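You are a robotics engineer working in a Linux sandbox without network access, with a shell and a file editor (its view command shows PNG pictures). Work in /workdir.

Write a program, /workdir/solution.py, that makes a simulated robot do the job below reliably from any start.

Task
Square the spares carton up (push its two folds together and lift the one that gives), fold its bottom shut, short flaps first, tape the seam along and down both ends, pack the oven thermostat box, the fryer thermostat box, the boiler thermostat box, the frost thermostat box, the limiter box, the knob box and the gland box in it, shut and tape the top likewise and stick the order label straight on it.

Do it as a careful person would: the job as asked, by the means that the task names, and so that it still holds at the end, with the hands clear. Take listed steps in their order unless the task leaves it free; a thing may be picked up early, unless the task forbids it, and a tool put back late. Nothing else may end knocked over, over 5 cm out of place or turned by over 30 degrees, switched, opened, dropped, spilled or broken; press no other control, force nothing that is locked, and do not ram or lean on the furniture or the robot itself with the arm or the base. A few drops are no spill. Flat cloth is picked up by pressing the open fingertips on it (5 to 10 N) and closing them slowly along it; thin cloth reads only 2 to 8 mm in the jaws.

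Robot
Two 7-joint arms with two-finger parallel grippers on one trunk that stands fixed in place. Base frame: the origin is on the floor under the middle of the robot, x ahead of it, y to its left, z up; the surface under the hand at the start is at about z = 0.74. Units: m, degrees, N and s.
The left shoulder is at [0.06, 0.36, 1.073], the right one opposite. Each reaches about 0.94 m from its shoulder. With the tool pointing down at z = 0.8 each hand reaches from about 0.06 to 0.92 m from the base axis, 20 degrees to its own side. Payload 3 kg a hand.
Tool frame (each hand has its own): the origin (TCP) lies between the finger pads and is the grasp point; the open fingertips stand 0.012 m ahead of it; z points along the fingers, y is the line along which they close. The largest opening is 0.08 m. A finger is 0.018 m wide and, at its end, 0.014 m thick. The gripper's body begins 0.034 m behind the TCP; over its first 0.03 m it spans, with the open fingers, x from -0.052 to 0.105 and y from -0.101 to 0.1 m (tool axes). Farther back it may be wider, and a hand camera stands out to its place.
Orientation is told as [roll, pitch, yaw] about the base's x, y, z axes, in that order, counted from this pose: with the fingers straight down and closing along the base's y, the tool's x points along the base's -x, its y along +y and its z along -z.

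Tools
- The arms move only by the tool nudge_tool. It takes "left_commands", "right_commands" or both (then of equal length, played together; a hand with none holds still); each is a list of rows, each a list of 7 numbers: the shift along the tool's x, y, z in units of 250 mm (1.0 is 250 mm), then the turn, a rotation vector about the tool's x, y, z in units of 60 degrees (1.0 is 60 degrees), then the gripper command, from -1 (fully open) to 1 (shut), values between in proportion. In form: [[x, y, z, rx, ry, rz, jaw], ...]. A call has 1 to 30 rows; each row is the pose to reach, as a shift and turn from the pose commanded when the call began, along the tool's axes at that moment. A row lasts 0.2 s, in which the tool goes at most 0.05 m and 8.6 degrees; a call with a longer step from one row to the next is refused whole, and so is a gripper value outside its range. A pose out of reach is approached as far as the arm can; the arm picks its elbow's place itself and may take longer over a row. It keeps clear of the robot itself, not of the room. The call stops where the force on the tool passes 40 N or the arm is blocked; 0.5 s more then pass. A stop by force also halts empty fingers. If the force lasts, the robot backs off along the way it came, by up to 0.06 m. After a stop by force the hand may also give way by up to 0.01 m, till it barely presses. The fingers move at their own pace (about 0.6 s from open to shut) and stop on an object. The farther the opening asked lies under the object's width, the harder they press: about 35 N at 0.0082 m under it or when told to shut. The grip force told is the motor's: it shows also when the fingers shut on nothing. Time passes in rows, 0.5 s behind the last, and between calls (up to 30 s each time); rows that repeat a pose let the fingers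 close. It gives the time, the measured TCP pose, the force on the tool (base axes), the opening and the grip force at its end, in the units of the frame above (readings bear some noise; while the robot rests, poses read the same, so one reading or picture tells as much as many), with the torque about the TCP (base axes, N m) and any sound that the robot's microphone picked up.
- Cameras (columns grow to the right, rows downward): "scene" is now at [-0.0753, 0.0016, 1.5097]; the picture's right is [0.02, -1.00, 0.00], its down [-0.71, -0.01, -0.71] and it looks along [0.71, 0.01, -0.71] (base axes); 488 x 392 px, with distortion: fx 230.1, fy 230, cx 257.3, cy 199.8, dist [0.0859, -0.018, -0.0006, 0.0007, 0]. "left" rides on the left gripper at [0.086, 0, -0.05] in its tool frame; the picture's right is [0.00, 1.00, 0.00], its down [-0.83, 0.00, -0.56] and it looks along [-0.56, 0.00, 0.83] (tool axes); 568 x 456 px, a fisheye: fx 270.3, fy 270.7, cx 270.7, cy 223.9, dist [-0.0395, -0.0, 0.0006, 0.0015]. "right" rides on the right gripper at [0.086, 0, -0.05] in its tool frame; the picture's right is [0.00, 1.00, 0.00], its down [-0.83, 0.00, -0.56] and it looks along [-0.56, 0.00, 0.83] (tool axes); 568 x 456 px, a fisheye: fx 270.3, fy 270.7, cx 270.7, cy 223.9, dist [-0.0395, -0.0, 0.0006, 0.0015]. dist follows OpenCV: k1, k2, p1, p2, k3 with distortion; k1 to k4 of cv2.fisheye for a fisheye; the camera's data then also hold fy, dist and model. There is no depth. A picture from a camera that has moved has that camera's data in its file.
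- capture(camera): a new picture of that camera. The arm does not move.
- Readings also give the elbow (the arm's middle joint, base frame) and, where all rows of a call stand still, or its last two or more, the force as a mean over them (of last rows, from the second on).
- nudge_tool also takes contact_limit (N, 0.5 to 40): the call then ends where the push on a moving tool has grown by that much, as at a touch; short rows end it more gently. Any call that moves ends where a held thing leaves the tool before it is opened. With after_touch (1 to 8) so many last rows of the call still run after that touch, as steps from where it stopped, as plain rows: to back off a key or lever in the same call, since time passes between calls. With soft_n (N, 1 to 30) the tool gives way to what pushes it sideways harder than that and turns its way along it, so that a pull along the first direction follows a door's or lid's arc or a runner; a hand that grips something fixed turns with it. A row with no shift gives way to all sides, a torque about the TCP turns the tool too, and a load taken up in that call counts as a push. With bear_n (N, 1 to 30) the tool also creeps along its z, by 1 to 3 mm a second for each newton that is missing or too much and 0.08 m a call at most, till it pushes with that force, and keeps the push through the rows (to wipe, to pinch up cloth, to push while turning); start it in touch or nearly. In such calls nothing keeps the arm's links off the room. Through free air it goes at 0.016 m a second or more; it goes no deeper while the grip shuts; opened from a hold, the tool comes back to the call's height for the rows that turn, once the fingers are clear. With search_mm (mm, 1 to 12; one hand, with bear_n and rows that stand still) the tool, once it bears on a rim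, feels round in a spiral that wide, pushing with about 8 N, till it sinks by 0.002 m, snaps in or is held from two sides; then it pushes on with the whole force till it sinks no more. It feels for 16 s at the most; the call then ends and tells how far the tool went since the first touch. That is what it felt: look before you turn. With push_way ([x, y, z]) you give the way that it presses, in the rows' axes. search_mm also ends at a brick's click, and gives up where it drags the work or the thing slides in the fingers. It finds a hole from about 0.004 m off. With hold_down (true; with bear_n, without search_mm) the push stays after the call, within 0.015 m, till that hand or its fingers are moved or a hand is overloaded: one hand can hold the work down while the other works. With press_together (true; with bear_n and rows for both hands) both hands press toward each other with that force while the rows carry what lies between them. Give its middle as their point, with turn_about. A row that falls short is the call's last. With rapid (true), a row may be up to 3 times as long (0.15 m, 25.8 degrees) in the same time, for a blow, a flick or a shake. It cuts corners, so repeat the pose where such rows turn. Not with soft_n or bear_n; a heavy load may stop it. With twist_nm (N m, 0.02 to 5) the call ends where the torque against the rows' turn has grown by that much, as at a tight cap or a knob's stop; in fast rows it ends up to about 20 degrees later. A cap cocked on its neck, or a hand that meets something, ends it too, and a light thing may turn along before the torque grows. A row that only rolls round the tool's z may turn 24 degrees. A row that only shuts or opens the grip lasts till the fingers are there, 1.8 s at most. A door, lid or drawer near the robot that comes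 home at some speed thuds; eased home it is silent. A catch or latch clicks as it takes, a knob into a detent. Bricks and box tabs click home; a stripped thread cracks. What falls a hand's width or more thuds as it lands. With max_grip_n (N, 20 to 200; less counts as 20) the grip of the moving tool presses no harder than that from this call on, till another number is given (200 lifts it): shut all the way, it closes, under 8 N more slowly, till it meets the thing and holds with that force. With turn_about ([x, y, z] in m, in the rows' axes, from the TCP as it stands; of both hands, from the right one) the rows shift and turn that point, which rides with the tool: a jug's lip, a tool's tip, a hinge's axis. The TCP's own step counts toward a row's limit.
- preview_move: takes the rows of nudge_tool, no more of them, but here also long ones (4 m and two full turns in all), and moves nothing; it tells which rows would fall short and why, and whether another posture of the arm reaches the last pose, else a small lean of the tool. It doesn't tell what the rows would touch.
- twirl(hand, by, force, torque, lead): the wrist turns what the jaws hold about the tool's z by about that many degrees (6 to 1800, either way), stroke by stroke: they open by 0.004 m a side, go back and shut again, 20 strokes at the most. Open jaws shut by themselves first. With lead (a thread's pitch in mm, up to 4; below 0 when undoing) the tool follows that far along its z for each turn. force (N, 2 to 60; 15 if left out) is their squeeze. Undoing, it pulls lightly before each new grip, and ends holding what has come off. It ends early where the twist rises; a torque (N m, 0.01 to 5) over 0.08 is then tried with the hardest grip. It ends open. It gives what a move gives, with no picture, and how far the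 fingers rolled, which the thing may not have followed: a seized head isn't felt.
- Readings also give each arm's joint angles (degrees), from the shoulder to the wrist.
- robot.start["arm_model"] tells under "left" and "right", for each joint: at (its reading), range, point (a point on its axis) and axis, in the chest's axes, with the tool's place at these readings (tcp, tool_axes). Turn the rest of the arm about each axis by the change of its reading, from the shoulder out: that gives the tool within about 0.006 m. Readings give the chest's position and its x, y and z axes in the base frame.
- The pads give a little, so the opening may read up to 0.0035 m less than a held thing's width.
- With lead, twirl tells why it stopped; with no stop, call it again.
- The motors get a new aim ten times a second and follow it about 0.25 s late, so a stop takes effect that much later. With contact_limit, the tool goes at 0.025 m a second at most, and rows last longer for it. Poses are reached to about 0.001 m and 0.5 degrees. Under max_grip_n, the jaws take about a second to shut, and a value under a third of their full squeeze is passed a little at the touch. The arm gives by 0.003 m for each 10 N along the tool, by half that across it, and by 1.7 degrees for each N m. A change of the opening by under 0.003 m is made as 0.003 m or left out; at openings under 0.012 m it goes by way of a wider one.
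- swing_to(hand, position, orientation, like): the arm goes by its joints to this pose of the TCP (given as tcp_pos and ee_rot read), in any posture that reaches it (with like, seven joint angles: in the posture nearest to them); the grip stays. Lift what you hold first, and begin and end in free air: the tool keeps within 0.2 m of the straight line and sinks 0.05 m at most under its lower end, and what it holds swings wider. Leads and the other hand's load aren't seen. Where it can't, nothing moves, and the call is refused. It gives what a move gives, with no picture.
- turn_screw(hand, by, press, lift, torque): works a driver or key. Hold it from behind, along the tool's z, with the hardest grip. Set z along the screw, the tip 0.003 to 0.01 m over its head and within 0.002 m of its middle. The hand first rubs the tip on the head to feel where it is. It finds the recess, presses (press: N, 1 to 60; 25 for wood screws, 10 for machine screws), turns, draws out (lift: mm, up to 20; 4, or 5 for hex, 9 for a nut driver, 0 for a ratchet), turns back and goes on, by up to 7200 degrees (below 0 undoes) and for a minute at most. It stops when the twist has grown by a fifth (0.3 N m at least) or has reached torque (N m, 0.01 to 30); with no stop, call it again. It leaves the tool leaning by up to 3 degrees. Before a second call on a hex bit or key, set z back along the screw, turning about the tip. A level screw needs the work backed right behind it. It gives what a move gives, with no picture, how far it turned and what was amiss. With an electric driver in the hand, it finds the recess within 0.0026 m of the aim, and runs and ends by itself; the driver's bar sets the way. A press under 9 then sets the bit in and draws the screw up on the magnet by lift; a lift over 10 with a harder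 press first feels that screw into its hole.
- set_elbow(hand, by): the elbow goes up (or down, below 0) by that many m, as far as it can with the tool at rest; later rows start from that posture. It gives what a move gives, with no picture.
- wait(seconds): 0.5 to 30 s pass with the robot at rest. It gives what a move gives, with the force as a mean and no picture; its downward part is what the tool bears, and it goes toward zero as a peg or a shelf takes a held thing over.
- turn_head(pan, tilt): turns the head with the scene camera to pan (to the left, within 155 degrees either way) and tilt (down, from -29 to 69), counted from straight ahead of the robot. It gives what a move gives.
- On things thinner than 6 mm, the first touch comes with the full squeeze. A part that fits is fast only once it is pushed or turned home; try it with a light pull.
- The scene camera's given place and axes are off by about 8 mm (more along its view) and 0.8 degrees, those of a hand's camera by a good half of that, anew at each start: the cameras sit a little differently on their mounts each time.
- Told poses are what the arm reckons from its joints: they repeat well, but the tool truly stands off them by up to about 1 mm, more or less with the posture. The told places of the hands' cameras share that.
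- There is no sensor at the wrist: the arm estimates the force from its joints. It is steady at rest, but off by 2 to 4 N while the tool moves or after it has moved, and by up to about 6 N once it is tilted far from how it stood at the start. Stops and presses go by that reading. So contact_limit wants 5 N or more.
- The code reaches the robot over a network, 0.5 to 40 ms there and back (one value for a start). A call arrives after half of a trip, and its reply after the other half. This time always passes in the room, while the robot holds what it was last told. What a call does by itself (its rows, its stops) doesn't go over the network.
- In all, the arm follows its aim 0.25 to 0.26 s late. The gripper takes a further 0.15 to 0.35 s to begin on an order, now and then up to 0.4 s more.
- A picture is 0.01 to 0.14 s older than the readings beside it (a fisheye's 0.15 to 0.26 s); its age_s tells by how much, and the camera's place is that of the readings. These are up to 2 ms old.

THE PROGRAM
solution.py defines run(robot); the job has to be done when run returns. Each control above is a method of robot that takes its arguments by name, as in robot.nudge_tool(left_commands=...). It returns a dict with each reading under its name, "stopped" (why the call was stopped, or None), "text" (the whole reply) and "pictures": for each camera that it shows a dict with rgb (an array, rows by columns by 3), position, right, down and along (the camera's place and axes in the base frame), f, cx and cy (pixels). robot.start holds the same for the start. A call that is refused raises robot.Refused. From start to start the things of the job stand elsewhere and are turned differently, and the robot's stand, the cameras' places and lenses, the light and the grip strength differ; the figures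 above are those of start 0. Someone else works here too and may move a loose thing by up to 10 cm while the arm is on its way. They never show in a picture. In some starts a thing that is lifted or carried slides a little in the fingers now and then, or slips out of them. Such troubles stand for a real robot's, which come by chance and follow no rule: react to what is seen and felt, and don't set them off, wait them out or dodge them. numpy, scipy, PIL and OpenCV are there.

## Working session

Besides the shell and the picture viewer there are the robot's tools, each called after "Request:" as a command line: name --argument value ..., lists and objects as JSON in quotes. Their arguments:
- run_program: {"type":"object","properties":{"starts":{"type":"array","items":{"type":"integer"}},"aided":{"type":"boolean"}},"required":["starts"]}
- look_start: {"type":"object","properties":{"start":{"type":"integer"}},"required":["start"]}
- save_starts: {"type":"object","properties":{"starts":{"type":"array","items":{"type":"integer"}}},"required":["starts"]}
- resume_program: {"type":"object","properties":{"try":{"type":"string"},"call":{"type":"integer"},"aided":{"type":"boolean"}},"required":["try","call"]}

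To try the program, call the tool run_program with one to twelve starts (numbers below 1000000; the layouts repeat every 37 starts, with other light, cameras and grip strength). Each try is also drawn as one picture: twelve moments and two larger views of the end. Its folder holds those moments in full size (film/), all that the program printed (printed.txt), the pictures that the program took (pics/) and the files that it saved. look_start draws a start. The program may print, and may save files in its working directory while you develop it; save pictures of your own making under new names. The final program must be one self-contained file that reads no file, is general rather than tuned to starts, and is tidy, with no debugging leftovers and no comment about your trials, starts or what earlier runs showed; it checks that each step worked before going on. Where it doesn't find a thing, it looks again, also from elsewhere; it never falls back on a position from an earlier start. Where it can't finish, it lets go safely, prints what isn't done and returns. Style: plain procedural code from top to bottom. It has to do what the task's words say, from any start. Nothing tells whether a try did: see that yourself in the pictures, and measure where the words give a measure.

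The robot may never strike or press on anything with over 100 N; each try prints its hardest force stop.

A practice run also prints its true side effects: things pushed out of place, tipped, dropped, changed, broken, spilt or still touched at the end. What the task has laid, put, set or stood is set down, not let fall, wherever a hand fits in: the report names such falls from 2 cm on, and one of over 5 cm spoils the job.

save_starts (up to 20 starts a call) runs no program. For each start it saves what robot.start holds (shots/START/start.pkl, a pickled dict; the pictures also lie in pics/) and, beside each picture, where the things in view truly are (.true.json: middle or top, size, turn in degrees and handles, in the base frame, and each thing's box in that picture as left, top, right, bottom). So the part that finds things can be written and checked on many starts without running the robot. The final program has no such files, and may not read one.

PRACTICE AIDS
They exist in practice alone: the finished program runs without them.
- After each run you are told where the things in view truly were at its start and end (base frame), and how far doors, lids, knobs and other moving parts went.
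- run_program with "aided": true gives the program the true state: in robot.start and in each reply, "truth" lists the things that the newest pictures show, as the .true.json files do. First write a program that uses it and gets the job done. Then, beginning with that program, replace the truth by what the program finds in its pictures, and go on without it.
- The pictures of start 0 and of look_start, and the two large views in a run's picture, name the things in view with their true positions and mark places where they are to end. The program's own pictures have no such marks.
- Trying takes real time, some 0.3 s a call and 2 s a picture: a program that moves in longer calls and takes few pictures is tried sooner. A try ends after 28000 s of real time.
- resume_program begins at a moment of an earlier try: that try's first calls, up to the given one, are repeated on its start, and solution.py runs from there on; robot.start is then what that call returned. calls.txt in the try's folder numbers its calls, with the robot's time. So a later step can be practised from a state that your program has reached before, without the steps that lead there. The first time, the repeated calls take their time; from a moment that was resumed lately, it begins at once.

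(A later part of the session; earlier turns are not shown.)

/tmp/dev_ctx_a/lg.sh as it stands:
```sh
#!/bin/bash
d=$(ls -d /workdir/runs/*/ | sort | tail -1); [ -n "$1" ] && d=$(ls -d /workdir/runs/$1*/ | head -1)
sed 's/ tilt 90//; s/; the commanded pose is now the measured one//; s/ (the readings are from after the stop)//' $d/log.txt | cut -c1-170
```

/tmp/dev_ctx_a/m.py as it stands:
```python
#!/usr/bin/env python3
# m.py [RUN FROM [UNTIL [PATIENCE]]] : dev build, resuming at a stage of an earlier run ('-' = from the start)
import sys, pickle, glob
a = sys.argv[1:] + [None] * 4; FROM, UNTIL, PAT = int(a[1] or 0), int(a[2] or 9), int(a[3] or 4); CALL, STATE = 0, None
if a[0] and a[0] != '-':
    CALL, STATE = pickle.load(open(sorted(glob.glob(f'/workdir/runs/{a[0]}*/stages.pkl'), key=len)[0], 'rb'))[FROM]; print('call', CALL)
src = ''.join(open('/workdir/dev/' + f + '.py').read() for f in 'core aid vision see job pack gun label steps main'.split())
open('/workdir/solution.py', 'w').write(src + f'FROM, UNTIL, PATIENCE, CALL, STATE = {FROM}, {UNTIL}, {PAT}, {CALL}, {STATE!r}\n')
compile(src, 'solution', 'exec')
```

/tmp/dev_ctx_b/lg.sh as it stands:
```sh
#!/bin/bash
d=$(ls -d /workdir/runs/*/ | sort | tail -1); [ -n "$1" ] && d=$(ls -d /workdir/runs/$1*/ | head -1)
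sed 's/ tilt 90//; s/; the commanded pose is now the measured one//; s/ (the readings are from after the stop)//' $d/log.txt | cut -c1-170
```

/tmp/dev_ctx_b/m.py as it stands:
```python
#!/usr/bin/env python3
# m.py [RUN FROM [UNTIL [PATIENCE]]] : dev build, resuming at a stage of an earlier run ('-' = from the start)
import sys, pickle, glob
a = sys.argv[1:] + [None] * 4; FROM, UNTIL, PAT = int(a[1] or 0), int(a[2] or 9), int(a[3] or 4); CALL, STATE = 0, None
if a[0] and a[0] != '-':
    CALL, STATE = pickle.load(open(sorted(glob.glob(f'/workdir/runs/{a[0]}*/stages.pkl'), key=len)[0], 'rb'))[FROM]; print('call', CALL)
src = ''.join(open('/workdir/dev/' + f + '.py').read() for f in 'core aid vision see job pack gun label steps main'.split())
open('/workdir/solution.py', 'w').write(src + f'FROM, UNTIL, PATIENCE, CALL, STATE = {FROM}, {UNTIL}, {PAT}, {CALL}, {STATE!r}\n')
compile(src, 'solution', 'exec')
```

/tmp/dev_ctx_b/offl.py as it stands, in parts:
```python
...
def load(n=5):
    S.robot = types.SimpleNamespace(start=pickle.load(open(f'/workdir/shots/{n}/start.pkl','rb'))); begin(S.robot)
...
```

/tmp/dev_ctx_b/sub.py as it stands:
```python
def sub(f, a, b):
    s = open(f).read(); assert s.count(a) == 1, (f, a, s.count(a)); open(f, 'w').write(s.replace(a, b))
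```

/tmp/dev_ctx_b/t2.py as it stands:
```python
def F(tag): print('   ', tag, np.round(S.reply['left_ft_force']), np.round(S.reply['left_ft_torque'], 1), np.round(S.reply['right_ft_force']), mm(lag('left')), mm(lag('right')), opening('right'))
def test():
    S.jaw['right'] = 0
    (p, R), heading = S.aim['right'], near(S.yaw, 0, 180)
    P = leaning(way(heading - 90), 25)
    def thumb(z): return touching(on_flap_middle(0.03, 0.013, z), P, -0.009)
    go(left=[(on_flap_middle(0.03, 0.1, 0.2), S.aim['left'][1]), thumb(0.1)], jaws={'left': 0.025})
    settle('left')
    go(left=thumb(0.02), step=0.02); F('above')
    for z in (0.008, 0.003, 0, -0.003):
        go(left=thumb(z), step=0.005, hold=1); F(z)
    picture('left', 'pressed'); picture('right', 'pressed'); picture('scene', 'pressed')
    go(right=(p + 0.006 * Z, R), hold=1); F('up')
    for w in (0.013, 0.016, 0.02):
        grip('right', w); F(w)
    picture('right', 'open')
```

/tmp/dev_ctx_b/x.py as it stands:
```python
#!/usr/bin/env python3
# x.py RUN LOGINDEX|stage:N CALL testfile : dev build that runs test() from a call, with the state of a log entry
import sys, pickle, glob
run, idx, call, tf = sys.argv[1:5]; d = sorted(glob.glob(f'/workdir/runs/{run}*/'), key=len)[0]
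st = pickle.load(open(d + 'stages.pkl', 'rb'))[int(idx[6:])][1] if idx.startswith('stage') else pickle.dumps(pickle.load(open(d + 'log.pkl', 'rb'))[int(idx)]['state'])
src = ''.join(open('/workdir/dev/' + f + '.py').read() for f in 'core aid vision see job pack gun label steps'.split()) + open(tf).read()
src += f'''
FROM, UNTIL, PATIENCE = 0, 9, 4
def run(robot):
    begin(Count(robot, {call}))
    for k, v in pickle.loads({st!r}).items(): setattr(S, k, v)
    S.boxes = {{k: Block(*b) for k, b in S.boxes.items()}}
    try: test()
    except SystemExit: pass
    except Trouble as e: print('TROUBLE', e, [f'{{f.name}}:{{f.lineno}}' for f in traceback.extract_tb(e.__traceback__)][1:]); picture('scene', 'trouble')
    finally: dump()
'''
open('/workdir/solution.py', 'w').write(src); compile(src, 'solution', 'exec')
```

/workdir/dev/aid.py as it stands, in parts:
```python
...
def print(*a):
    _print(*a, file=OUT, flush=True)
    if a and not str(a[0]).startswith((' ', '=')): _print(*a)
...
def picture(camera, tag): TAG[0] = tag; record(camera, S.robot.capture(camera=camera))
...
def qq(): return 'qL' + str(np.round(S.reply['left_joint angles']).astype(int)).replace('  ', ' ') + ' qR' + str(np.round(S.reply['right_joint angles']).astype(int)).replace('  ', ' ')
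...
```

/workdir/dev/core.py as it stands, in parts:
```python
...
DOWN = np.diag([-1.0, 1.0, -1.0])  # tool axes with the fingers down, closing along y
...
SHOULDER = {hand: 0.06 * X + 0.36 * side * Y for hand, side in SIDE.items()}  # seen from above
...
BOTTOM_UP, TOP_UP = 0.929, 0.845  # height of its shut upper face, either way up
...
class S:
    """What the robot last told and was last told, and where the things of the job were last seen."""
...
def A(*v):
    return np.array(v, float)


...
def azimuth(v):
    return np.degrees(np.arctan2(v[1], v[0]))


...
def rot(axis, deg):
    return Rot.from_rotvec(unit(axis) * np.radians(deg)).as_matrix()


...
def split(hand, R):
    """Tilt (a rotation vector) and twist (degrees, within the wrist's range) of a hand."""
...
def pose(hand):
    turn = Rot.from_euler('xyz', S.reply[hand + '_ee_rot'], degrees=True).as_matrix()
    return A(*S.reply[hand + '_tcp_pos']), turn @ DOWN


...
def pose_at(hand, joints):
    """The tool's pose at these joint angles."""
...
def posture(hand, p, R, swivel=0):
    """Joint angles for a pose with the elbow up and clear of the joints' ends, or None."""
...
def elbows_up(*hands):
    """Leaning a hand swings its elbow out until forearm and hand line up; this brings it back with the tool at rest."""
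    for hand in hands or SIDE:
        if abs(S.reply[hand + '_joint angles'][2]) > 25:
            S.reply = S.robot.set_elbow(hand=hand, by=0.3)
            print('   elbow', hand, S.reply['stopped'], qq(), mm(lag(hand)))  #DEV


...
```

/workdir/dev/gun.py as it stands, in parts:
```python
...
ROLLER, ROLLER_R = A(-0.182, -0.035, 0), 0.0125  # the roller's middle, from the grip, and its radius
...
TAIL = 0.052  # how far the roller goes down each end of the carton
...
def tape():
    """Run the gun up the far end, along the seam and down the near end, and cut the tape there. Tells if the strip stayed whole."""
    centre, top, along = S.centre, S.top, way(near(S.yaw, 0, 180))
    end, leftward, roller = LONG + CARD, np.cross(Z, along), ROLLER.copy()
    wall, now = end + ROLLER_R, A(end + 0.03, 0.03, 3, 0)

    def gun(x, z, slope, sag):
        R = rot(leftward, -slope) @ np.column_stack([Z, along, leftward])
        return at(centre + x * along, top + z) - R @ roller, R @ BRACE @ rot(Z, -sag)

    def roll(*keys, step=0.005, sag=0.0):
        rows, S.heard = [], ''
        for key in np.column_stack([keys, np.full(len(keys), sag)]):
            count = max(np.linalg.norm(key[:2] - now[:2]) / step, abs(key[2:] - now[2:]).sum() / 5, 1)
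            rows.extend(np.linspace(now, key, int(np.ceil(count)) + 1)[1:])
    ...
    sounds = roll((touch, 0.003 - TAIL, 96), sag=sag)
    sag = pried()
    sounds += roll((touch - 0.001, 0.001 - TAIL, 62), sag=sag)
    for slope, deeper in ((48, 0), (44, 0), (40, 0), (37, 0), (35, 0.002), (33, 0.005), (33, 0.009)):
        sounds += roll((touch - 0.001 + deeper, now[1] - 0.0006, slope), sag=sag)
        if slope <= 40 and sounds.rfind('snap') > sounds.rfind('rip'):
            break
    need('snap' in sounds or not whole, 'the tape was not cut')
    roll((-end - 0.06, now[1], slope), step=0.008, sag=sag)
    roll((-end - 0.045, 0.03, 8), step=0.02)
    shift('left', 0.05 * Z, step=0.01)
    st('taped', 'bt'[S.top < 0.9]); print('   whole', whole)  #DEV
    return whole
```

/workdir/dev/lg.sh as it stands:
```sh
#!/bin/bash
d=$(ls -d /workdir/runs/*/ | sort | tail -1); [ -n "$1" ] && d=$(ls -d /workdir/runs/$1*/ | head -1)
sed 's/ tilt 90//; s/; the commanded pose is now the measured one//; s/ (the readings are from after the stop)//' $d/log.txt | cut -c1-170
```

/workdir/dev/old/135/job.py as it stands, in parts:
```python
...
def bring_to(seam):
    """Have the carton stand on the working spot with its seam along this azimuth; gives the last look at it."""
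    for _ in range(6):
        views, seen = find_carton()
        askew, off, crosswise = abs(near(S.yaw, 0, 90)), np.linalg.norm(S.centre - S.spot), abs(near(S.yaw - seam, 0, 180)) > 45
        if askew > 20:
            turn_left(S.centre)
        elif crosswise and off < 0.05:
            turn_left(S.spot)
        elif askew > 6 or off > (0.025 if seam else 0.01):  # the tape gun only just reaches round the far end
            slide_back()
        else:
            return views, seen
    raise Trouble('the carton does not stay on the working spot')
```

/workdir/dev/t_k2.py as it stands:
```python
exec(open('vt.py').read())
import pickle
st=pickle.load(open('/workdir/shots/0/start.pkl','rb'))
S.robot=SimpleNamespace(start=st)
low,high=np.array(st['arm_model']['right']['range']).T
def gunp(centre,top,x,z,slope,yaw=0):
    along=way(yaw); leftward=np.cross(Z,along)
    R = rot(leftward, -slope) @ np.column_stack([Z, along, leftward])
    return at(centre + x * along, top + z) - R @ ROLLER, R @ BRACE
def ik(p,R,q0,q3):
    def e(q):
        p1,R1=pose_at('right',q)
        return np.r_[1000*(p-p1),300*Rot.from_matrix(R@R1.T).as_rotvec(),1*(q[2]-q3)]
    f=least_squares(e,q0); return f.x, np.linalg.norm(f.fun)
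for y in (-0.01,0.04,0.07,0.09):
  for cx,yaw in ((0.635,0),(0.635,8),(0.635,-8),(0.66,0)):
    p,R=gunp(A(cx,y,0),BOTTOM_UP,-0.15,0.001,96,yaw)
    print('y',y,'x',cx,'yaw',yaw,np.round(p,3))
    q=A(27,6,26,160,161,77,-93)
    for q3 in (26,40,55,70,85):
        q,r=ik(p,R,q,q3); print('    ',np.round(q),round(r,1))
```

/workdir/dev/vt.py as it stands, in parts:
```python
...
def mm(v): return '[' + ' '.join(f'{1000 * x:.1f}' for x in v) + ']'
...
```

```bash
cd /workdir/dev; cat > t_k3.py <<'E'
import glob,re,pickle,sys
for d in sorted(glob.glob('/workdir/runs/1[0-9][0-9]_start*/')):
    try: L=open(d+'log.txt').read().split('\n')
    except Exception: continue
    stage=None; yaw=None; rows=[]
    try:
        stg=pickle.load(open(d+'stages.pkl','rb')); s=pickle.loads(stg[max(stg)][1]); y=s['spot'][1]
    except Exception as e: continue
    for i,l in enumerate(L):
        if l.startswith('=='): stage=l.split()[1]
        m=re.match(r'\s+carton \[(\S+) (\S+)\] (\S+) sk',l)
        if m: yaw=(float(m.group(3))+90)%180-90; off=(m.group(1),m.group(2))
        if re.match(r'\s+\[-15\d\.\s+1\.\] \[96',l) and '|' in l: rows.append((stage,round(y,3),off,round(yaw,1),l.split('|')[1]))
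        if 'tape_seam: a pose is out' in l: rows.append((stage,round(y,3),off,round(yaw,1),'OUT '+L[i+1].split('qR')[-1]))
    for r in rows: print(d.split('/')[-2],*r)
E
python3 t_k3.py | sort -k2,2 -k3,3n | awk '{print}' | cut -c1-130 | grep -v ' -0.01 ' | head -120; python3 t_k3.py | grep ' -0.01 ' | awk '{print $2, $6, $11, $10, $9}' | sort -k1,1 -k2,2n | uniq | awk '{printf "%s | ", $0} NR%8==0{print ""}'
```

```text
113_start92 3 0.002 ('-1', '-1') 0.2  12 0 33 170 153 82 -90
139_start425 3 0.002 ('1', '2') -0.2  19 0 26 169 154 82 -90
122_start314 3 0.003 ('-0', '1') -0.4  20 0 26 169 155 82 -91
122_start312 3 0.004 ('-1', '0') 0.8  19 0 25 169 152 82 -90
122_start317 3 0.008 ('-0', '-0') -0.6  14 1 32 168 156 82 -91
139_start428 3 0.008 ('0', '1') -0.2  13 1 33 168 155 82 -91
124_start334 3 0.014 ('-1', '0') 0.4  21 1 25 168 154 82 -91
139_start424 3 0.018 ('-2', '0') -0.2  17 1 31 168 157 81 -92
113_start54 3 0.019 ('0', '-0') -0.3  20 2 28 167 157 81 -91
122_start313 3 0.019 ('-0', '1') -0.1  20 2 28 167 156 81 -91
122_start311 3 0.02 ('-1', '0') 0.1  21 2 26 167 156 81 -91
134_start311 3 0.02 ('-0', '-0') 0.3  22 2 25 167 155 81 -91
134_start337 3 0.027 ('-3', '-1') 0.2  20 2 28 167 157 81 -92
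115_start300 3 0.028 ('1', '2') 0.2  23 2 26 166 157 80 -92
113_start59 3 0.029 ('-1', '-1') -0.6  21 2 29 166 159 80 -92
122_start318 3 0.029 ('-1', '0') 0.0  23 3 26 166 157 80 -92
139_start429 3 0.03 ('-2', '1') 0.5  22 2 27 166 157 80 -92
134_start335 3 0.036 ('2', '1') 0.2  24 3 26 165 158 80 -92
115_start304 3 0.039 ('-1', '-0') -0.6  22 4 29 164 160 79 -93
124_start329 3 0.039 ('0', '0') -0.2  23 4 28 164 159 79 -93
126_start403 3 0.041 ('-1', '-0') -0.2  24 4 26 164 159 80 -92
134_start403 3 0.041 ('-1', '-0') -0.3  23 4 28 164 160 79 -92
113_start73 3 0.051 ('0', '-1') 0.1  17 5 34 163 159 79 -93
124_start332 3 0.052 ('2', '0') -0.3  26 5 26 162 160 78 -93
113_start36 3 0.053 ('-1', '1') -0.5  20 5 33 162 161 78 -94
122_start320 3 0.067 ('1', '0') 0.3  11 8 41 160 159 77 -95
115_start305 3 0.07 ('-1', '0') 0.4  27 6 26 160 161 77 -93
139_start416 3 0.071 ('-1', '-0') 0.4  26 6 27 160 161 78 -93
139_start426 3 0.071 ('-2', '-1') -0.7 OUT [ 74  0 -18 160 164 70 -84]
139_start426 3 0.071 ('-3', '-0') -0.9  -17 19 68 159 158 72 -106
139_start426 3 0.071 ('-3', '-0') -0.9 OUT [-56 65 107 111 163 -33 -56]
139_start431 3 0.071 ('-0', '1') -0.2  32 6 22 160 163 77 -93
122_start315 3 0.072 ('0', '1') 0.1  19 8 35 160 161 77 -95
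113_start92 7 0.002 ('-23', '-1') -0.6  28 23 14 165 151 95 -103
139_start425 7 0.002 ('3', '2') -0.3  26 24 14 162 148 93 -102
122_start314 7 0.003 ('1', '1') -1.0  28 24 14 162 150 93 -103
122_start312 7 0.004 ('0', '0') 0.0  32 23 9 162 148 95 -101
122_start317 7 0.008 ('-0', '-0') -0.8  33 23 10 162 152 95 -101
139_start428 7 0.008 ('2', '1') 0.0  31 23 10 162 149 94 -101
124_start334 7 0.014 ('-0', '-0') 0.4  30 24 12 162 149 94 -102
139_start424 7 0.018 ('-1', '-1') -0.4  30 24 13 161 152 93 -102
113_start54 7 0.019 ('-1', '-0') 0.1  30 24 13 161 151 93 -102
122_start313 7 0.019 ('0', '1') 0.0  30 24 13 161 150 93 -102
122_start311 7 0.02 ('-1', '0') -0.3  30 24 13 161 152 93 -102
134_start311 7 0.02 ('-2', '-0') 0.6  29 24 13 161 149 93 -102
134_start337 7 0.027 ('-1', '-0') 0.5  30 24 13 161 150 93 -102
115_start300 7 0.028 ('-0', '1') -0.1  30 24 14 160 152 92 -102
113_start59 7 0.029 ('-1', '-2') -1.1  31 24 14 159 154 92 -102
122_start318 7 0.029 ('-1', '-0') -0.4  31 24 14 160 154 92 -102
139_start429 7 0.03 ('1', '1') 0.5  35 23 9 160 152 93 -100
134_start335 7 0.036 ('2', '2') 0.2  36 24 10 159 154 93 -100
115_start304 7 0.039 ('-2', '-1') -0.8  38 24 10 159 156 92 -100
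124_start329 7 0.039 ('2', '1') 0.5  36 24 10 159 153 92 -100
134_start403 7 0.041 ('1', '0') 0.4  36 24 10 159 154 92 -100
113_start73 7 0.051 ('1', '-1') -0.8  38 24 11 157 158 91 -100
124_start332 7 0.052 ('2', '2') 0.2  37 24 11 157 155 90 -100
113_start36 7 0.053 ('1', '0') -0.6  39 24 11 157 158 91 -100
115_start305 7 0.07 ('-1', '-1') -0.2  39 25 12 155 159 90 -100
139_start416 7 0.071 ('-0', '1') 0.3  38 25 12 155 158 90 -100
139_start431 7 0.071 ('-0', '1') -0.7  40 25 12 154 160 89 -100
122_start315 7 0.072 ('0', '-0') -0.2  39 25 12 155 159 90 -100
3 -1.0 154 170 31 | 3 -0.6 154 171 27 | 3 -0.4 153 170 25 | 3 -0.4 153 171 25 | 3 -0.3 153 171 25 | 3 -0.1 152 170 24 | 3 -0.1 152 170 25 | 3 -0.1 152 171 22 | 
3 -0.1 152 171 26 | 3 -0.1 152 171 28 | 3 -0.1 153 171 26 | 3 0.0 152 170 29 | 3 0.0 152 171 26 | 3 0.1 151 171 24 | 3 0.1 152 170 25 | 3 0.1 152 171 24 | 
3 0.1 152 171 25 | 3 0.1 152 171 26 | 3 0.2 151 171 24 | 3 0.2 151 171 25 | 3 0.2 152 171 26 | 3 0.3 151 171 24 | 3 0.4 151 171 24 | 3 0.4 151 171 25 | 
3 0.6 150 171 24 | 3 0.7 150 172 23 | 3 0.8 150 171 24 | 3 1.3 146 169 21 | 7 -1.1 147 163 14 | 7 -1.0 148 164 13 | 7 -0.8 147 164 13 | 7 -0.7 146 163 13 | 
7 -0.6 147 164 13 | 7 -0.6 147 164 14 | 7 -0.5 146 164 14 | 7 -0.3 145 164 14 | 7 -0.3 146 164 12 | 7 -0.2 145 164 12 | 7 -0.2 145 164 14 | 7 -0.1 145 164 12 | 
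7 -0.1 146 164 12 | 7 0.0 145 164 12 | 7 0.1 144 163 12 | 7 0.1 144 164 13 | 7 0.1 145 164 14 | 7 0.2 144 164 12 | 7 0.2 144 164 13 | 7 0.2 145 164 12 | 
7 0.3 144 164 12 | 7 0.3 144 164 13 | 7 0.5 144 164 12 | 
```

```bash
cd /workdir/dev; cat > t_k4.py <<'E'
exec(open('t_k2.py').read().split('for y in')[0])
for top in (BOTTOM_UP,TOP_UP):
 for y in (-0.01,0.04,0.07):
  for dx in (0,0.01):
   out=[]
   for yaw in (0,2,4,6):
    row=[]
    for x,z in ((0.154,0.03),(0.154,-TAIL)):
        p,R=gunp(A(0.635+dx,y,0),top,x,z,3,yaw)
        q,r=ik(p,R,A(20,57,1,50,76,64,77),0); row.append(int(q[3]) if r<1 else -1)
    out.append(row)
   print(top,y,dx,out)
E
python3 t_k4.py; grep -n "bring_to" *.py | grep -v "^sol_\|^t"
```

```text
0.929 -0.01 0 [[54, 59], [49, 55], [44, 51], [36, 46]]
0.929 -0.01 0.01 [[48, 54], [42, 49], [32, 44], [-1, 36]]
0.929 0.04 0 [[46, 52], [38, 47], [-1, 40], [-1, 28]]
0.929 0.04 0.01 [[36, 45], [-1, 38], [-1, -1], [-1, -1]]
0.929 0.07 0 [[37, 45], [-1, 38], [-1, -1], [-1, -1]]
0.929 0.07 0.01 [[-1, 36], [-1, -1], [-1, -1], [-1, -1]]
0.845 -0.01 0 [[59, 59], [55, 55], [51, 51], [46, 46]]
0.845 -0.01 0.01 [[54, 54], [49, 50], [44, 44], [36, 37]]
0.845 0.04 0 [[52, 52], [47, 47], [40, 41], [28, 30]]
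0.845 0.04 0.01 [[45, 45], [38, 38], [-1, -1], [-1, -1]]
0.845 0.07 0 [[45, 45], [38, 39], [-1, -1], [-1, -1]]
0.845 0.07 0.01 [[36, 36], [-1, -1], [-1, -1], [-1, -1]]
job.py:242:def bring_to(seam):
steps.py:54:        views, seen = bring_to(90)
steps.py:70:        bring_to(0)
steps.py:82:        bring_to(0)
steps.py:84:    bring_to(0)
steps.py:86:    views, seen = bring_to(90)
steps.py:93:    bring_to(90)
steps.py:102:        bring_to(0)
```

```bash
cd /workdir/dev; sed -n 250,266p /workdir/runs/139_start426/calls.txt | cut -c1-260; sed -n 1,60p aid.py | cut -c1-170; cat t2.py
```

```text
250 493.2 s nudge_tool
251 494.1 s nudge_tool
252 495.0 s nudge_tool
253 497.1 s nudge_tool
254 499.2 s nudge_tool
255 500.7 s nudge_tool
256 500.7 s capture
257 502.0 s nudge_tool
258 502.0 s capture
259 503.1 s nudge_tool
260 504.6 s nudge_tool
261 505.5 s nudge_tool
262 506.3 s set_elbow
263 507.2 s nudge_tool
264 507.2 s capture
265 508.4 s nudge_tool
266 509.1 s nudge_tool


import pickle, traceback
OUT = open('log.txt', 'w')
_print = print
def print(*a):
    _print(*a, file=OUT, flush=True)
    if a and not str(a[0]).startswith((' ', '=')): _print(*a)
LOG, TRUE, TAG, QUIET, LOUD = [], {}, [""], True, ("end", "taped", "flipped", "done", "turned")
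def aided(): return 'truth' in S.robot.start
def record(camera, reply):
    import sys
    t = reply.get('truth') or []
    if isinstance(t, dict): t = t.get('things', t)
    if getattr(S, 'stamp', None) != round(S.reply['clock'], 1): TRUE.clear(); S.stamp = round(S.reply['clock'], 1)
    TRUE.update({x['name']: x for x in t}); f = sys._getframe(2)
    while f.f_code.co_name in ('look', 'look_down', '<listcomp>'): f = f.f_back
    LOG.append({'cam': camera, 'tag': TAG[0] or f.f_code.co_name, 'pic': reply['pictures'][camera], 'truth': t, 'pose': {h: pose(h) for h in SIDE}, 'open': {h: opening(h)
def picture(camera, tag): TAG[0] = tag; record(camera, S.robot.capture(camera=camera))
def dump(): pickle.dump(LOG, open('log.pkl', 'wb'))
def mm(v): return '[' + ' '.join(f'{1000 * x:.0f}' for x in v) + ']'
def qq(): return 'qL' + str(np.round(S.reply['left_joint angles']).astype(int)).replace('  ', ' ') + ' qR' + str(np.round(S.reply['right_joint angles']).astype(int)).repl
def angles():
    a = {''.join(w[0] for w in n[14:].split()): t['now'] for n, t in TRUE.items() if n.startswith('spares carton') and 'now' in t}
    a['th'] = a.get('lw') or a.get('rw') or 180 - a.get('bw', 180)
    return a
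def st(tag, which=''):
    if QUIET and tag not in LOUD: return
    TRUE.clear(); picture('scene', tag)
    g = lambda v: '[' + ' '.join(f'{x:.0f}' for x in v) + ']'
    a = angles(); c = TRUE.get('spares carton inside', {}); f = TRUE.get('spares carton', {})
    print('  ', tag, 'F', g(S.reply['left_ft_force']), g(S.reply['right_ft_force']), 'lag', mm(lag('left')), mm(lag('right')), f"th={a['th']:.0f}",
          ' '.join(f'{k}={a[k]:.0f}' for k in ([n + which + 'f' for n in 'lrfb'] if which else []) if k in a), mm(c.get('top', f.get('centre', []))), c.get('yaw', f.get('
def true_carton():
    th = angles()['th'] or 90
    if 'spares carton inside' in TRUE:
        c = TRUE['spares carton inside']; up = 1 if c['top'][2] > 0.85 else -1; u = way(c['yaw']); n = up * np.cross(Z, u)
        return at(A(*c['top']) - 0.085 * n + 0.085 * (cos(th) * u + sin(th) * n), 0), c['yaw'], th
    c = TRUE['spares carton']; up = 1 if c['centre'][2] > 0.84 else -1; u = way(c['yaw']); n = up * np.cross(Z, u)
    return at(A(*c['centre']) + 0.002 * n + 0.085 * (cos(th) * u + sin(th) * n), 0), c['yaw'], th
def chk_carton(f):
    out = f'   carton {mm(S.centre[:2] - S.spot[:2])} {near(S.yaw, 45, 180):.1f} sk{f.values[3]:.0f} {f.share:.2f}'
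    if 'spares carton inside' in TRUE or 'spares carton' in TRUE:
        c, yaw, th = true_carton(); out += f' err {mm(S.centre[:2] - c[:2])} {near(S.yaw - yaw, 0, 180):.1f}'
    print(out)
def chk_flat():
    c = TRUE.get('spares carton inside'); out = f'   flat {mm(S.flat[:2])} {S.flat[2]:.1f}'
    if c: u = way(c['yaw']); out += f" err {mm(S.flat[:2] - (A(*c['top']) + 0.045 * np.cross(Z, u) + 0.085 * u)[:2])} {S.flat[2] - c['yaw']:.1f}"
    print(out)
def chk_flaps(an):
    a = angles(); print('   flaps', np.round(an), {k: round(v) for k, v in a.items() if k[1:] == 'bt'[S.top < 0.9] + 'f'})
def chk_box(name, share, b, tol):
    t = TRUE.get(name + ' box')
    if b is None: print('   BOX', name, 'none'); return
    d, a = (b.centre[:2] - t['centre'][:2], near(b.yaw - t['yaw'], 0, 90 if name == 'knob' else 180)) if t else (np.zeros(2), 0)
    if share < 0.7 or np.abs(d).max() > tol or abs(a) > 3 or b.size != BOXES[name][1:]: print('   BOX', name, f'{share:.2f}', mm(b.centre[:2]), 'err', mm(d), f'{a:.0f}', 
def chk_gun(f):
    t = TRUE.get('red tape gun'); print('   gun', mm(f.values[:2]), f'{f.values[2]:.1f} {f.share:.2f}', t and ('err ' + mm(f.values[:2] - (A(*t['centre']) + rot(Z, t['yaw
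def chk_label(f):
    t = TRUE.get('order label'); print('   label', mm(f.values[:2]), f'{f.values[2]:.1f} {f.share:.2f}', t and ('err ' + mm(f.values[:2] - t['centre'][:2]) + f" {near(f.v
def lb(tag):
    TRUE.clear(); picture('left', tag); t = TRUE.get('order label') or {}
    print('  ', tag, mm(pose('left')[0]), mm(lag('left')), np.round(S.reply['left_ft_force']), 'R', mm(pose('right')[0]), mm(lag('right')), np.round(S.reply['right_ft_force']), t.get('centre'), t.get('yaw'), t.get('tilt'), t.get('foot_top_z'))
def test():
    S.centre, S.yaw, S.top = A(0.635, 0.0705, 0), 0, TOP_UP
    S.jaw['right'] = 0
    (p, R), heading = S.aim['right'], 0
    P = leaning(way(heading - 90), 25)
    def thumb(z, x=XX):
        return touching(on_flap_middle(x, 0.013, z), P, -0.009)
    for z in (0.009, 0.005, 0.001, -0.003):
        if lag('left')[2] > -0.003:
            go(left=thumb(z), step=0.005, hold=1)
            print(z, mm(lag('left')), np.round(S.reply['left_ft_force']))
    lb('pressed')
    grip('right', 0.013)
    lb('ajar')
    go(right=(p + 0.006 * Z, R), jaws={'right': 0.02}, hold=3)
    lb('open')
    go(left=thumb(-0.003), step=0.005, hold=1)
    lb('again')
    go(right=(p + 0.008 * Z - 0.036 * R[:, 2], R), step=0.004)
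    lb('out')
    go(right=[(p + up * Z - back * R[:, 2], R) for up, back in ((0.04, 0.06), (0.14, 0.16))], step=0.03)
    shift('left', 0.03 * Z, step=0.01)
    lb('end')
XX = 0.03
```

```bash
cd /workdir/dev; mkdir -p old/139; cp core.py vision.py see.py job.py pack.py gun.py label.py steps.py old/139/; cat sub.py; cat pack.py
```

```text
def sub(f, a, b):
    s = open(f).read(); assert s.count(a) == 1, (f, a, s.count(a)); open(f, 'w').write(s.replace(a, b))


# ---------------------------------------------------------------- the boxes

BITE, HOVER = 0.005, 0.09  # depth of a grip; distance of the last look
# Places in the carton: the row, the hand's tilt (to reach toward the left end), and how far along it goes in and sets down.
SLOTS = (1, 30, 0.033, 0.047), (-1, 30, 0.033, 0.047), (1, 0, 0, -0.017), (-1, 0, 0, -0.017)
Grasp = namedtuple('Grasp', 'hand turn lean skew spare offset')


def hand_points(width):
    """Points on the outside of a hand, in its tool frame."""
    fingers = [(x, side * (width / 2 + y), z) for x in (-0.009, 0.009) for side in (-1, 1)
               for y, z in ((0, 0.012), (0.014, 0.012), (0.015, -0.01), (0.022, -0.03))]
    body = [(side * x, y, z) for side in (-1, 1) for x, z in ((0.022, -0.034), (0.032, -0.1)) for y in np.linspace(-0.1, 0.1, 9)]
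    fittings = [(x, y, z) for x in (-0.052, 0.07, 0.108) for y in (-0.02, 0.02) for z in (-0.046, -0.088)]
    wrist = [(0.055 * cos(a), 0.055 * sin(a), z) for a in range(0, 360, 45) for z in (-0.12, -0.2)]
    return np.array(fingers + body + fittings + wrist)


def clearance(points, blocks):
    """The least gap between these points and the table or the blocks."""
    gaps = [points[:, 2].min() - TABLE]
    for centre, yaw, size in blocks:
        local = np.abs((points - at(centre, TABLE)) @ rot(Z, yaw))
        gaps.append((local - A(0.5, 0.5, 1) * size).max(axis=1).min())
    return min(gaps)


def span(box, grasp):
    """How wide a box is between the jaws."""
    return box.size[0 if grasp.turn % 180 else 1] / cos(grasp.skew) + 0.018 * abs(sin(grasp.skew))


def grasp_pose(box, grasp):
    """The pose and the opening with which the hand comes to a box."""
    yaw = box.yaw + grasp.turn + grasp.skew
    R = rot(way(yaw - 90), grasp.lean) @ upright(yaw)
    depth = 0.01 if grasp.lean else BITE
    return at(box.centre, TABLE + box.size[2] - depth) - grasp.offset * way(yaw), R, min(0.08, span(box, grasp) + grasp.spare)


def can_grasp(box, grasp, blocks):
    p, R, width = grasp_pose(box, grasp)
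    side = SIDE[grasp.hand]
    arm = p - at(SHOULDER[grasp.hand], 1.073)
    if not -228 < side * split(grasp.hand, R)[1] < 95 or np.linalg.norm(arm - 0.22 * R[:, 2]) > 0.84 or np.linalg.norm(arm) > 0.945:
        return False
    points = np.vstack([hand_points(width) - back * Z for back in (0, 0.03, 0.06, HOVER)]) @ R.T + p
    farther = p + 0.005 * unit(at(arm, 0))
    return clearance(points, blocks) > grasp.spare / 5 and all(posture(grasp.hand, farther + up * Z, R) is not None for up in (0, 0.1))


def packing_grasp(box, others):
    """An upright grasp across the narrow side, off its middle by as much as the hand needs in the carton, or None."""
    turns = sorted((-90, 90), key=lambda turn: abs(near(box.yaw + turn, -60) + 60))
    grasps = (Grasp('left', turn, 0, 0, spare, box.size[1] / 2 - 0.023) for spare in (0.018, 0.01) for turn in turns)
    return next((grasp for grasp in grasps if can_grasp(box, grasp, others + [packing_carton()])), None)


def any_grasps(box):
    """Every way to pick a box up, the surest first."""
    hands = [hand for hand in SIDE if hand == 'left' or (box.centre[1] < 0.1 and S.top is None)]
    leans, offsets = (0, 15, -15, 28, -28, 33, -45, 45, -56, 56), (0, 0.011, -0.011, 0.02, -0.02, 0.026, -0.026, 0.033, -0.033)
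    grasps = map(Grasp._make, product(hands, (-90, 90, 0, 180), leans, (0, 12, -12, 24, -24), (0.018, 0.008, 0.004), offsets))
    grasps = [g for g in grasps if abs(g.offset) + 0.026 * abs(sin(g.skew)) < box.size[1 if g.turn % 180 else 0] / 2 - 0.0035]
    tight = {g: min(g.spare, 0.08 - span(box, g)) for g in grasps}
    return sorted((g for g in grasps if tight[g] > 0.0035), key=lambda g: (
        abs(g.lean) + 1.5 * abs(g.skew) + 70 * (g.hand == 'right') + 4000 * (0.018 - tight[g]) + 2000 * abs(g.offset)))


def flat_block(height=0.04):
    return Block(S.flat, S.flat[2], (0.41, 0.275, height))


def packing_carton():
    return Block(S.centre if S.top else S.spot, 0, (2 * WIDE + 0.04, 2 * LONG + 0.02, 0.195))


def beside(name):
    return [box for other, box in S.boxes.items() if other != name]


def plan_move(name, obstacles, barred):
    """A grasp and a free place for a box, or None: a place outside the barred discs from which it can be packed,
    or else a halt on the way at which the left hand has less far to reach for it."""
    box, others, grasps = S.boxes[name], beside(name), {}
    table = [A(x, y, 0) for x in np.arange(S.corner[0] + 0.06, 0.86, 0.02) for y in np.arange(S.corner[1] - 0.06, -0.1, -0.02)]
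    ring = np.array([at(0.055 * way(angle), TABLE + 0.005) for angle in range(0, 360, 30)])

    def room(p):
        return min([0.12] + [np.linalg.norm(p - other.centre) for other in others] + [np.linalg.norm(p - q) - r + 0.12 for q, r in barred])

    def reach(p):
        return np.linalg.norm(p - SHOULDER['left'])

    for grasp in any_grasps(box):
        if len(grasps) < 6 and grasp[:3] not in grasps and can_grasp(box, grasp, others + obstacles):
            grasps[grasp[:3]] = grasp
    places = sorted((p for p in table if p[1] > 0.2 and room(p) > 0.09), key=lambda p: 0.01 * np.linalg.norm(p - A(0.62, 0.42, 0)) - room(p))
    halts = sorted((p for p in table if reach(p) < reach(box.centre) - 0.04 and clearance(p + ring, others + obstacles) > 0), key=reach)
    for grasp, spots in product(grasps.values(), (places, halts)):
        for p, facing in product(spots, (-90, -60, -30, 0, -120, -150, 180, 30, 60)):
            moved = Block(p, facing - grasp.turn, box.size)
            if can_grasp(moved, grasp._replace(skew=0), others + obstacles) and (spots is halts or packing_grasp(moved, others)):
                return grasp, moved
    return None


def holds_box(hand):
    return S.jaw[hand] == 0 and opening(hand) > 0.024


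def pick(name, grasp):
    """Come up to a box, look once more and take it; False if it lies otherwise than was thought."""
    hand, box = grasp.hand, S.boxes[name]
    p, R, width = grasp_pose(box, grasp)
    over(hand, p - HOVER * R[:, 2], R, width)
    go(**{hand: (p - HOVER * R[:, 2], R)}, step=0.03, hold=1)
    share, seen = box_in(look(hand), name, around(box.centre, 0.13))
    chk_box(name, share, seen, 0.002)  #DEV
    need(share > 0.5, f'the {name} box is not where it was')
    seen = S.boxes[name] = seen._replace(yaw=near(seen.yaw, box.yaw, 90 if seen.size[1] - seen.size[0] < 0.003 else 180))
    if np.linalg.norm(seen.centre - box.centre) > 0.01 or abs(seen.yaw - box.yaw) > 10 or not np.allclose(seen.size, box.size, atol=0.003):
        return False
    p, R, width = grasp_pose(seen, grasp)
    go(**{hand: (p - 0.03 * R[:, 2], R)}, step=0.015)
    go(**{hand: (p, R)}, step=0.006, hold=1, options={'contact_limit': 10})
    grip(hand, 0, 2, max_grip_n=20)
    print('   gripped', name, opening(hand), S.reply['clock'])  #DEV
    need(-0.009 < opening(hand) - box.size[0 if grasp.turn % 180 else 1] < 0.016, f'the {name} box is not in the jaws')
    shift(hand, 0.06 * Z, step=0.015)
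    return True


def lower(hand, most):
    """Go down until what is held touches."""
    with suppress(Trouble):
        shift(hand, -most * Z, step=0.002, options={'contact_limit': 8})


def set_down(name, grasp, place):
    """Put the held box on the table."""
    hand, (p, R, width) = grasp.hand, grasp_pose(place, grasp._replace(skew=0))
    over(hand, p, R)
    go(**{hand: (p + 0.016 * Z, R)}, step=0.02)
    lower(hand, 0.018)
    st('placed')  #DEV
    grip(hand, width, max_grip_n=200)
    shift(hand, 0.06 * Z, step=0.015)
    S.boxes[name] = place


def stow(name, grasp):
    """Set the held box down on a free place in the carton, else on a pile that leaves it room under the flaps."""
    need(see_carton(look('right', 'scene')) is not None, 'the carton is not where it was')
    width, _, height = S.boxes[name].size
    slot = S.piles.index(0) if 0 in S.piles else min((0, 3, 2, 1), key=lambda slot: max(0.09, S.piles[slot] + height))
    hand, along, (row, tilt, middle, end) = grasp.hand, way(near(S.yaw, 90, 180)), SLOTS[slot]
    across = row * np.cross(along, Z)
    R = rot(np.cross(along, Z), tilt) @ upright(azimuth(across))

    def inside(s, z):
        return at(S.centre + 0.028 * across + s * along, z), R

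    low = TABLE + 2 * CARD + S.piles[slot] + width / 2 * sin(tilt) + (height - BITE) * cos(tilt)
    over(hand, *inside(middle, ABOVE), swivel=40)
    try:
        go(**{hand: [inside(middle, ABOVE), inside(middle, low + 0.06), inside(end, low + 0.014)]}, step=0.02)
    except Trouble:
        if pose(hand)[0][2] > low + 0.03:
            S.piles[slot] += 0.04 * (holds_box(hand) and pose(hand)[0][2] < low + 0.07)  # something lies there already
            raise
    lower(hand, S.aim[hand][0][2] - low + 0.003)
    st('set'); print('   set', opening(hand), round(pose(hand)[0][2] - low, 4), bool(S.reply['stopped']))  #DEV
    grip(hand, width + 0.01, max_grip_n=200)
    del S.boxes[name]
    S.piles[slot] += height
    shift(hand, -0.012 * R[:, 2], step=0.004, jaws={hand: width + (0.024 if tilt else 0.01)})
    shift(hand, -0.018 * R[:, 2], step=0.006)
    go(**{hand: [inside(middle, low + 0.06), inside(middle, ABOVE)]}, step=0.03)
    show_boxes()  #DEV


def transfer(name, grasp, put, *where):
    """Pick a box up and put it somewhere. After a mishap it is put back if it is still held, and else looked for."""
    hand = grasp.hand
    if hand == 'right':
        park()
    try:
        if pick(name, grasp):
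            put(name, grasp, *where)
    except Trouble as trouble:
        print(f'The {name} box: {trouble}')
        if holds_box(hand):
            go(**{hand: (at(S.aim[hand][0], ABOVE), S.aim[hand][1])}, step=0.02)
            set_down(name, grasp, S.boxes[name])
        elif S.top and clearance(at(pose(hand)[0], 0.85)[None], [packing_carton()]) < 0:
            S.boxes.pop(name, None)
            with suppress(Trouble):  # unless it is seen on the table, it lies in the carton
                find_boxes([name], 0.8)
        else:
            if S.jaw[hand] == 0:
                grip(hand, 0.08, max_grip_n=200)
            shift(hand, 0.02 * Z, step=0.01)
            if hand == 'right':
                park()
            find_boxes([name])
    if hand == 'right':
        park()


def clear_away():
    """Move the boxes that are in the way of the carton or out of an upright hand's reach."""
    obstacles = [flat_block(0.016), Block(S.gun[0] + rot(Z, S.gun[1]) @ HUB, S.gun[1], (0.1, 0.1, 0.058))]
    barred = [(S.spot, 0.265), (at(S.flat, 0) - 0.205 * way(S.flat[2]), 0.09)]

    def in_the_way(box):
        return any(np.linalg.norm(box.centre - q) < r - 0.02 for q, r in barred)

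    for _ in range(5):
        for name in sorted(S.boxes, key=lambda name: np.linalg.norm(S.boxes[name].centre - S.spot)):
            box = S.boxes[name]
            if in_the_way(box) or not packing_grasp(box, []):
                plan = plan_move(name, obstacles, barred)
                print('   move', name, plan and (tuple(plan[0]), mm(plan[1].centre), plan[1].yaw))  #DEV
                if plan:
                    transfer(name, plan[0], set_down, plan[1])
                elif box.centre[1] < 0.1:
                    barred[2:] = [(A(0.57, 0.3, 0), 0.15)]  # make room where both hands reach


def pack(name):
    """Put one box into the carton, if need be by way of another place."""
    for _ in range(8):
        grasp = packing_grasp(S.boxes[name], beside(name))
        if grasp:
            transfer(name, grasp, stow)
        else:
            plan = plan_move(name, [packing_carton()], [(S.centre, 0.265)])
            need(plan, f'the {name} box cannot be reached')
            print('   move', name, tuple(plan[0]))  #DEV
            transfer(name, plan[0], set_down, plan[1])
        if name not in S.boxes:
            return
    raise Trouble(f'the {name} box could not be picked up')
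```

```bash
cd /workdir/dev; cat > e.py <<'E'
from sub import sub
sub('gun.py', """    wall, now = end + ROLLER_R, A(end + 0.03, 0.03, 3, 0)
""", """    wall, now = end + ROLLER_R, A(end + 0.03, 0.03, 3, 0)
    twist = np.clip(azimuth(centre - SHOULDER['right']) - azimuth(along) - 34, 0, 3)  # keeps the forearm off its stop at the near end
""")
sub('gun.py', "R = rot(leftward, -slope) @ np", "R = rot(Z, twist * slope / 96) @ rot(leftward, -slope) @ np")
sub('job.py', "elif askew > 6 or off > (0.025 if seam else 0.01):  # the tape gun only just reaches round the far end",
 "elif askew > (6 if seam else 2.5) or off > (0.025 if seam else 0.01):  # the tape gun only just reaches round the ends")
E
PYTHONPATH=. python3 e.py
cat > t2.py <<'E'
def test():
    S.jaw['right'] = 0; S.armed = True
    print(qq(), mm(pose('right')[0]))
    p, R = S.aim['right']; now = A(*S.reply['right_joint angles'])
    def swing(p, R, like):
        try:
            S.reply = S.robot.swing_to(hand='right', position=p.tolist(), orientation=Rot.from_matrix(R @ DOWN).as_euler('xyz', degrees=True).tolist(), **({} if like is None else {'like': like.tolist()}))
            print('ok', S.reply['stopped'], qq(), mm(pose('right')[0])); picture('scene', 'x'); return True
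        except S.robot.Refused as e: print('refused', e)
    j = posture('right', p, R)
    P = np.array([pose_at('right', now + t * (j - now))[0] for t in np.linspace(0, 1, 11)]); print(np.round(P, 2))
    if swing(p, R, j): return
    for q, T in ((A(0.42, -0.48, 1.1), R), (A(0.42, -0.48, 1.1), DOWN), (A(0.5, -0.3, 1.2), DOWN)):
        j = posture('right', q, T); print(np.round(j))
        P = np.array([pose_at('right', now + t * (j - now))[0] for t in np.linspace(0, 1, 6)]); print(np.round(P, 2))
        if swing(q, T, j): return
E
./x.py 139_start426 stage:3 263 t2.py; python3 - <<'E'
exec(open('/workdir/dev/vt.py').read())
now=A(-50,64,105,108,163,-33,-56); p,R=pose_at('right',now); print(p); print(R)
j=posture('right',p,R); print(j)
print(np.round([pose_at('right', now + t * (j - now))[0] for t in np.linspace(0, 1, 11)],2))
for q, T in ((A(0.42, -0.48, 1.1), R), (A(0.42, -0.48, 1.1), DOWN), (A(0.5, -0.3, 1.2), DOWN)):
    j = posture('right', q, T); print(np.round(j))
    print(np.round([pose_at('right', now + t * (j - now))[0] for t in np.linspace(0, 1, 6)],2))
E
```

```text
[ 0.483 -0.035  1.18 ]
[[-0.143  0.988  0.064]
 [ 0.327 -0.014  0.945]
 [ 0.934  0.156 -0.321]]
[ 23.936 -16.887  -0.    136.637  85.946  57.134  56.636]
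[[ 0.48 -0.03  1.18]
 [ 0.49  0.01  1.09]
 [ 0.5   0.03  1.01]
 [ 0.51  0.03  0.96]
 [ 0.53  0.02  0.94]
 [ 0.55  0.01  0.95]
 [ 0.56  0.01  0.98]
 [ 0.56  0.    1.02]
 [ 0.55 -0.01  1.07]
 [ 0.52 -0.02  1.13]
 [ 0.48 -0.03  1.18]]
[-45.  -5.   0. 132.  49. 108.  30.]
[[ 0.48 -0.03  1.18]
 [ 0.62 -0.08  1.03]
 [ 0.7  -0.19  0.98]
 [ 0.69 -0.31  1.  ]
 [ 0.59 -0.41  1.04]
 [ 0.42 -0.48  1.1 ]]
[-18. -31.  -0. 145.  -0.  66. -18.]
[[ 0.48 -0.03  1.18]
 [ 0.58 -0.06  1.01]
 [ 0.64 -0.14  0.97]
 [ 0.64 -0.23  1.  ]
 [ 0.56 -0.35  1.05]
 [ 0.42 -0.48  1.1 ]]
[  8. -21.   0. 122.  -0.  79.   8.]
[[ 0.48 -0.03  1.18]
 [ 0.59 -0.01  1.04]
 [ 0.65 -0.01  1.03]
 [ 0.64 -0.03  1.07]
 [ 0.58 -0.13  1.13]
 [ 0.5  -0.3   1.2 ]]
```

```bash
cd /workdir/dev; for r in 139_start416 139_start431 139_start425 139_start412; do ./lg.sh $r | grep -B4 "^   taped" | cut -c1-120 | grep '|'; done
```

```text
   [-134.  -52.] [44.  0.] 0.0221 [ 0.9 -0.2 -0.2]  | 22 -6 24 145 133 46 -15
   [-134.  -53.] [40.  0.] 0.0221 [ 1.3 -0.4  0.7] snap | 22 -5 23 143 129 45 -8
   [-184.  -53.] [40.  0.] 0.0221 [ 0.1  0.1 -0.1]  | 24 -11 25 149 136 44 -10
   [-169.   30.] [8. 0.] 0.0221 [ 0.3 -0.4  0.3]  | 20 -6 16 130 97 48 52
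   [-134.  -52.] [44.  0.] 0.0221 [ 0.5 -0.2  0.2] snap, rip | 28 7 16 144 138 52 -28
   [-134.  -53.] [40.  0.] 0.0221 [1.3 0.  0.1] snap | 28 7 15 143 135 50 -21
   [-184.  -53.] [40.  0.] 0.0221 [0.3 0.1 0.5]  | 30 3 18 149 142 51 -25
   [-169.   30.] [8. 0.] 0.0221 [0.6 0.3 1.1]  | 24 2 13 132 104 48 39
   [-136.  -52.] [44.  0.] 0.0218 [0.8 0.2 0.2]  | 27 -5 19 145 135 45 -16
   [-136.  -53.] [40.  0.] 0.0222 [0.9 0.6 0.1] snap | 27 -5 18 143 131 44 -9
   [-184.  -53.] [40.  0.] 0.0222 [0.4 0.2 0.5]  | 30 -10 21 149 138 43 -12
   [-169.   30.] [8. 0.] 0.0218 [0.5 0.5 0.1]  | 26 -6 12 130 96 47 52
   [-136.  -52.] [44.  0.] 0.0222 [ 0.7 -0.4  0. ]  | 30 8 15 144 140 52 -29
   [-136.  -53.] [40.  0.] 0.0222 [1.  0.2 0.6] snap | 29 8 15 142 137 50 -22
   [-184.  -53.] [40.  0.] 0.0222 [ 0.4 -0.5 -0.3]  | 31 3 18 148 144 50 -25
   [-169.   30.] [8. 0.] 0.0222 [ 0.5 -0.6 -0.1]  | 25 2 12 132 105 47 39
   [-136.  -52.] [44.  0.] 0.0221 [0.5 0.9 0.5]  | 17 -13 20 154 127 52 -12
   [-136.  -53.] [40.  0.] 0.0221 [ 0.7 -0.1  0. ] snap | 17 -12 20 152 123 51 -5
   [-184.  -53.] [40.  0.] 0.0221 [0.2 0.1 0.3]  | 20 -20 22 158 129 50 -5
   [-169.   30.] [8. 0.] 0.0221 [-0.2 -0.1  0.3]  | 16 -12 12 136 93 56 52
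   [-136.  -52.] [44.  0.] 0.0221 [ 0.8 -0.1  0.1] snap, rip | 21 2 15 152 132 57 -26
   [-136.  -53.] [40.  0.] 0.0221 [ 0.7  0.3 -0.4] snap | 20 2 15 151 128 56 -19
   [-184.  -53.] [40.  0.] 0.0221 [ 0.4  0.1 -0.1]  | 23 -4 17 157 135 56 -22
   [-169.   30.] [8. 0.] 0.0221 [ 0.5  0.5 -0. ]  | 18 -4 11 138 99 55 39
   [-134.  -52.] [44.  0.] 0.022 [0.6 0.4 2.3]  | 12 -15 24 155 127 53 -11
   [-134.  -53.] [40.  0.] 0.022 [1.1 0.4 2.3] snap | 12 -14 23 153 123 53 -4
   [-184.  -53.] [40.  0.] 0.022 [0.3 0.6 2.7]  | 16 -22 25 160 129 52 -4
   [-169.   30.] [8. 0.] 0.022 [1.1 0.2 2.1]  | 12 -14 15 138 93 56 52
   [-138.  -52.] [44.  0.] 0.022 [0.4 0.3 0. ] snap | 19 0 16 154 132 58 -27
   [-138.  -53.] [40.  0.] 0.022 [ 1.  -0.2 -0.2]  | 19 0 16 152 129 57 -20
   [-184.  -53.] [40.  0.] 0.022 [ 0.5  0.3 -0.1]  | 21 -5 18 159 135 57 -22
   [-169.   30.] [8. 0.] 0.022 [0.5 0.5 0.3]  | 17 -5 11 140 99 55 39
```

```bash
cd /workdir/dev; cat > e.py <<'E'
from sub import sub
sub('gun.py', """    roll((-end - 0.06, now[1], slope), step=0.008, sag=sag)
""", """    roll((-end - 0.06, now[1], slope), step=0.008, sag=sag)
    elbows_up('right')
""")
E
PYTHONPATH=. python3 e.py; ./m.py 139_start426 3 4 4
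```

```text
call 121
```

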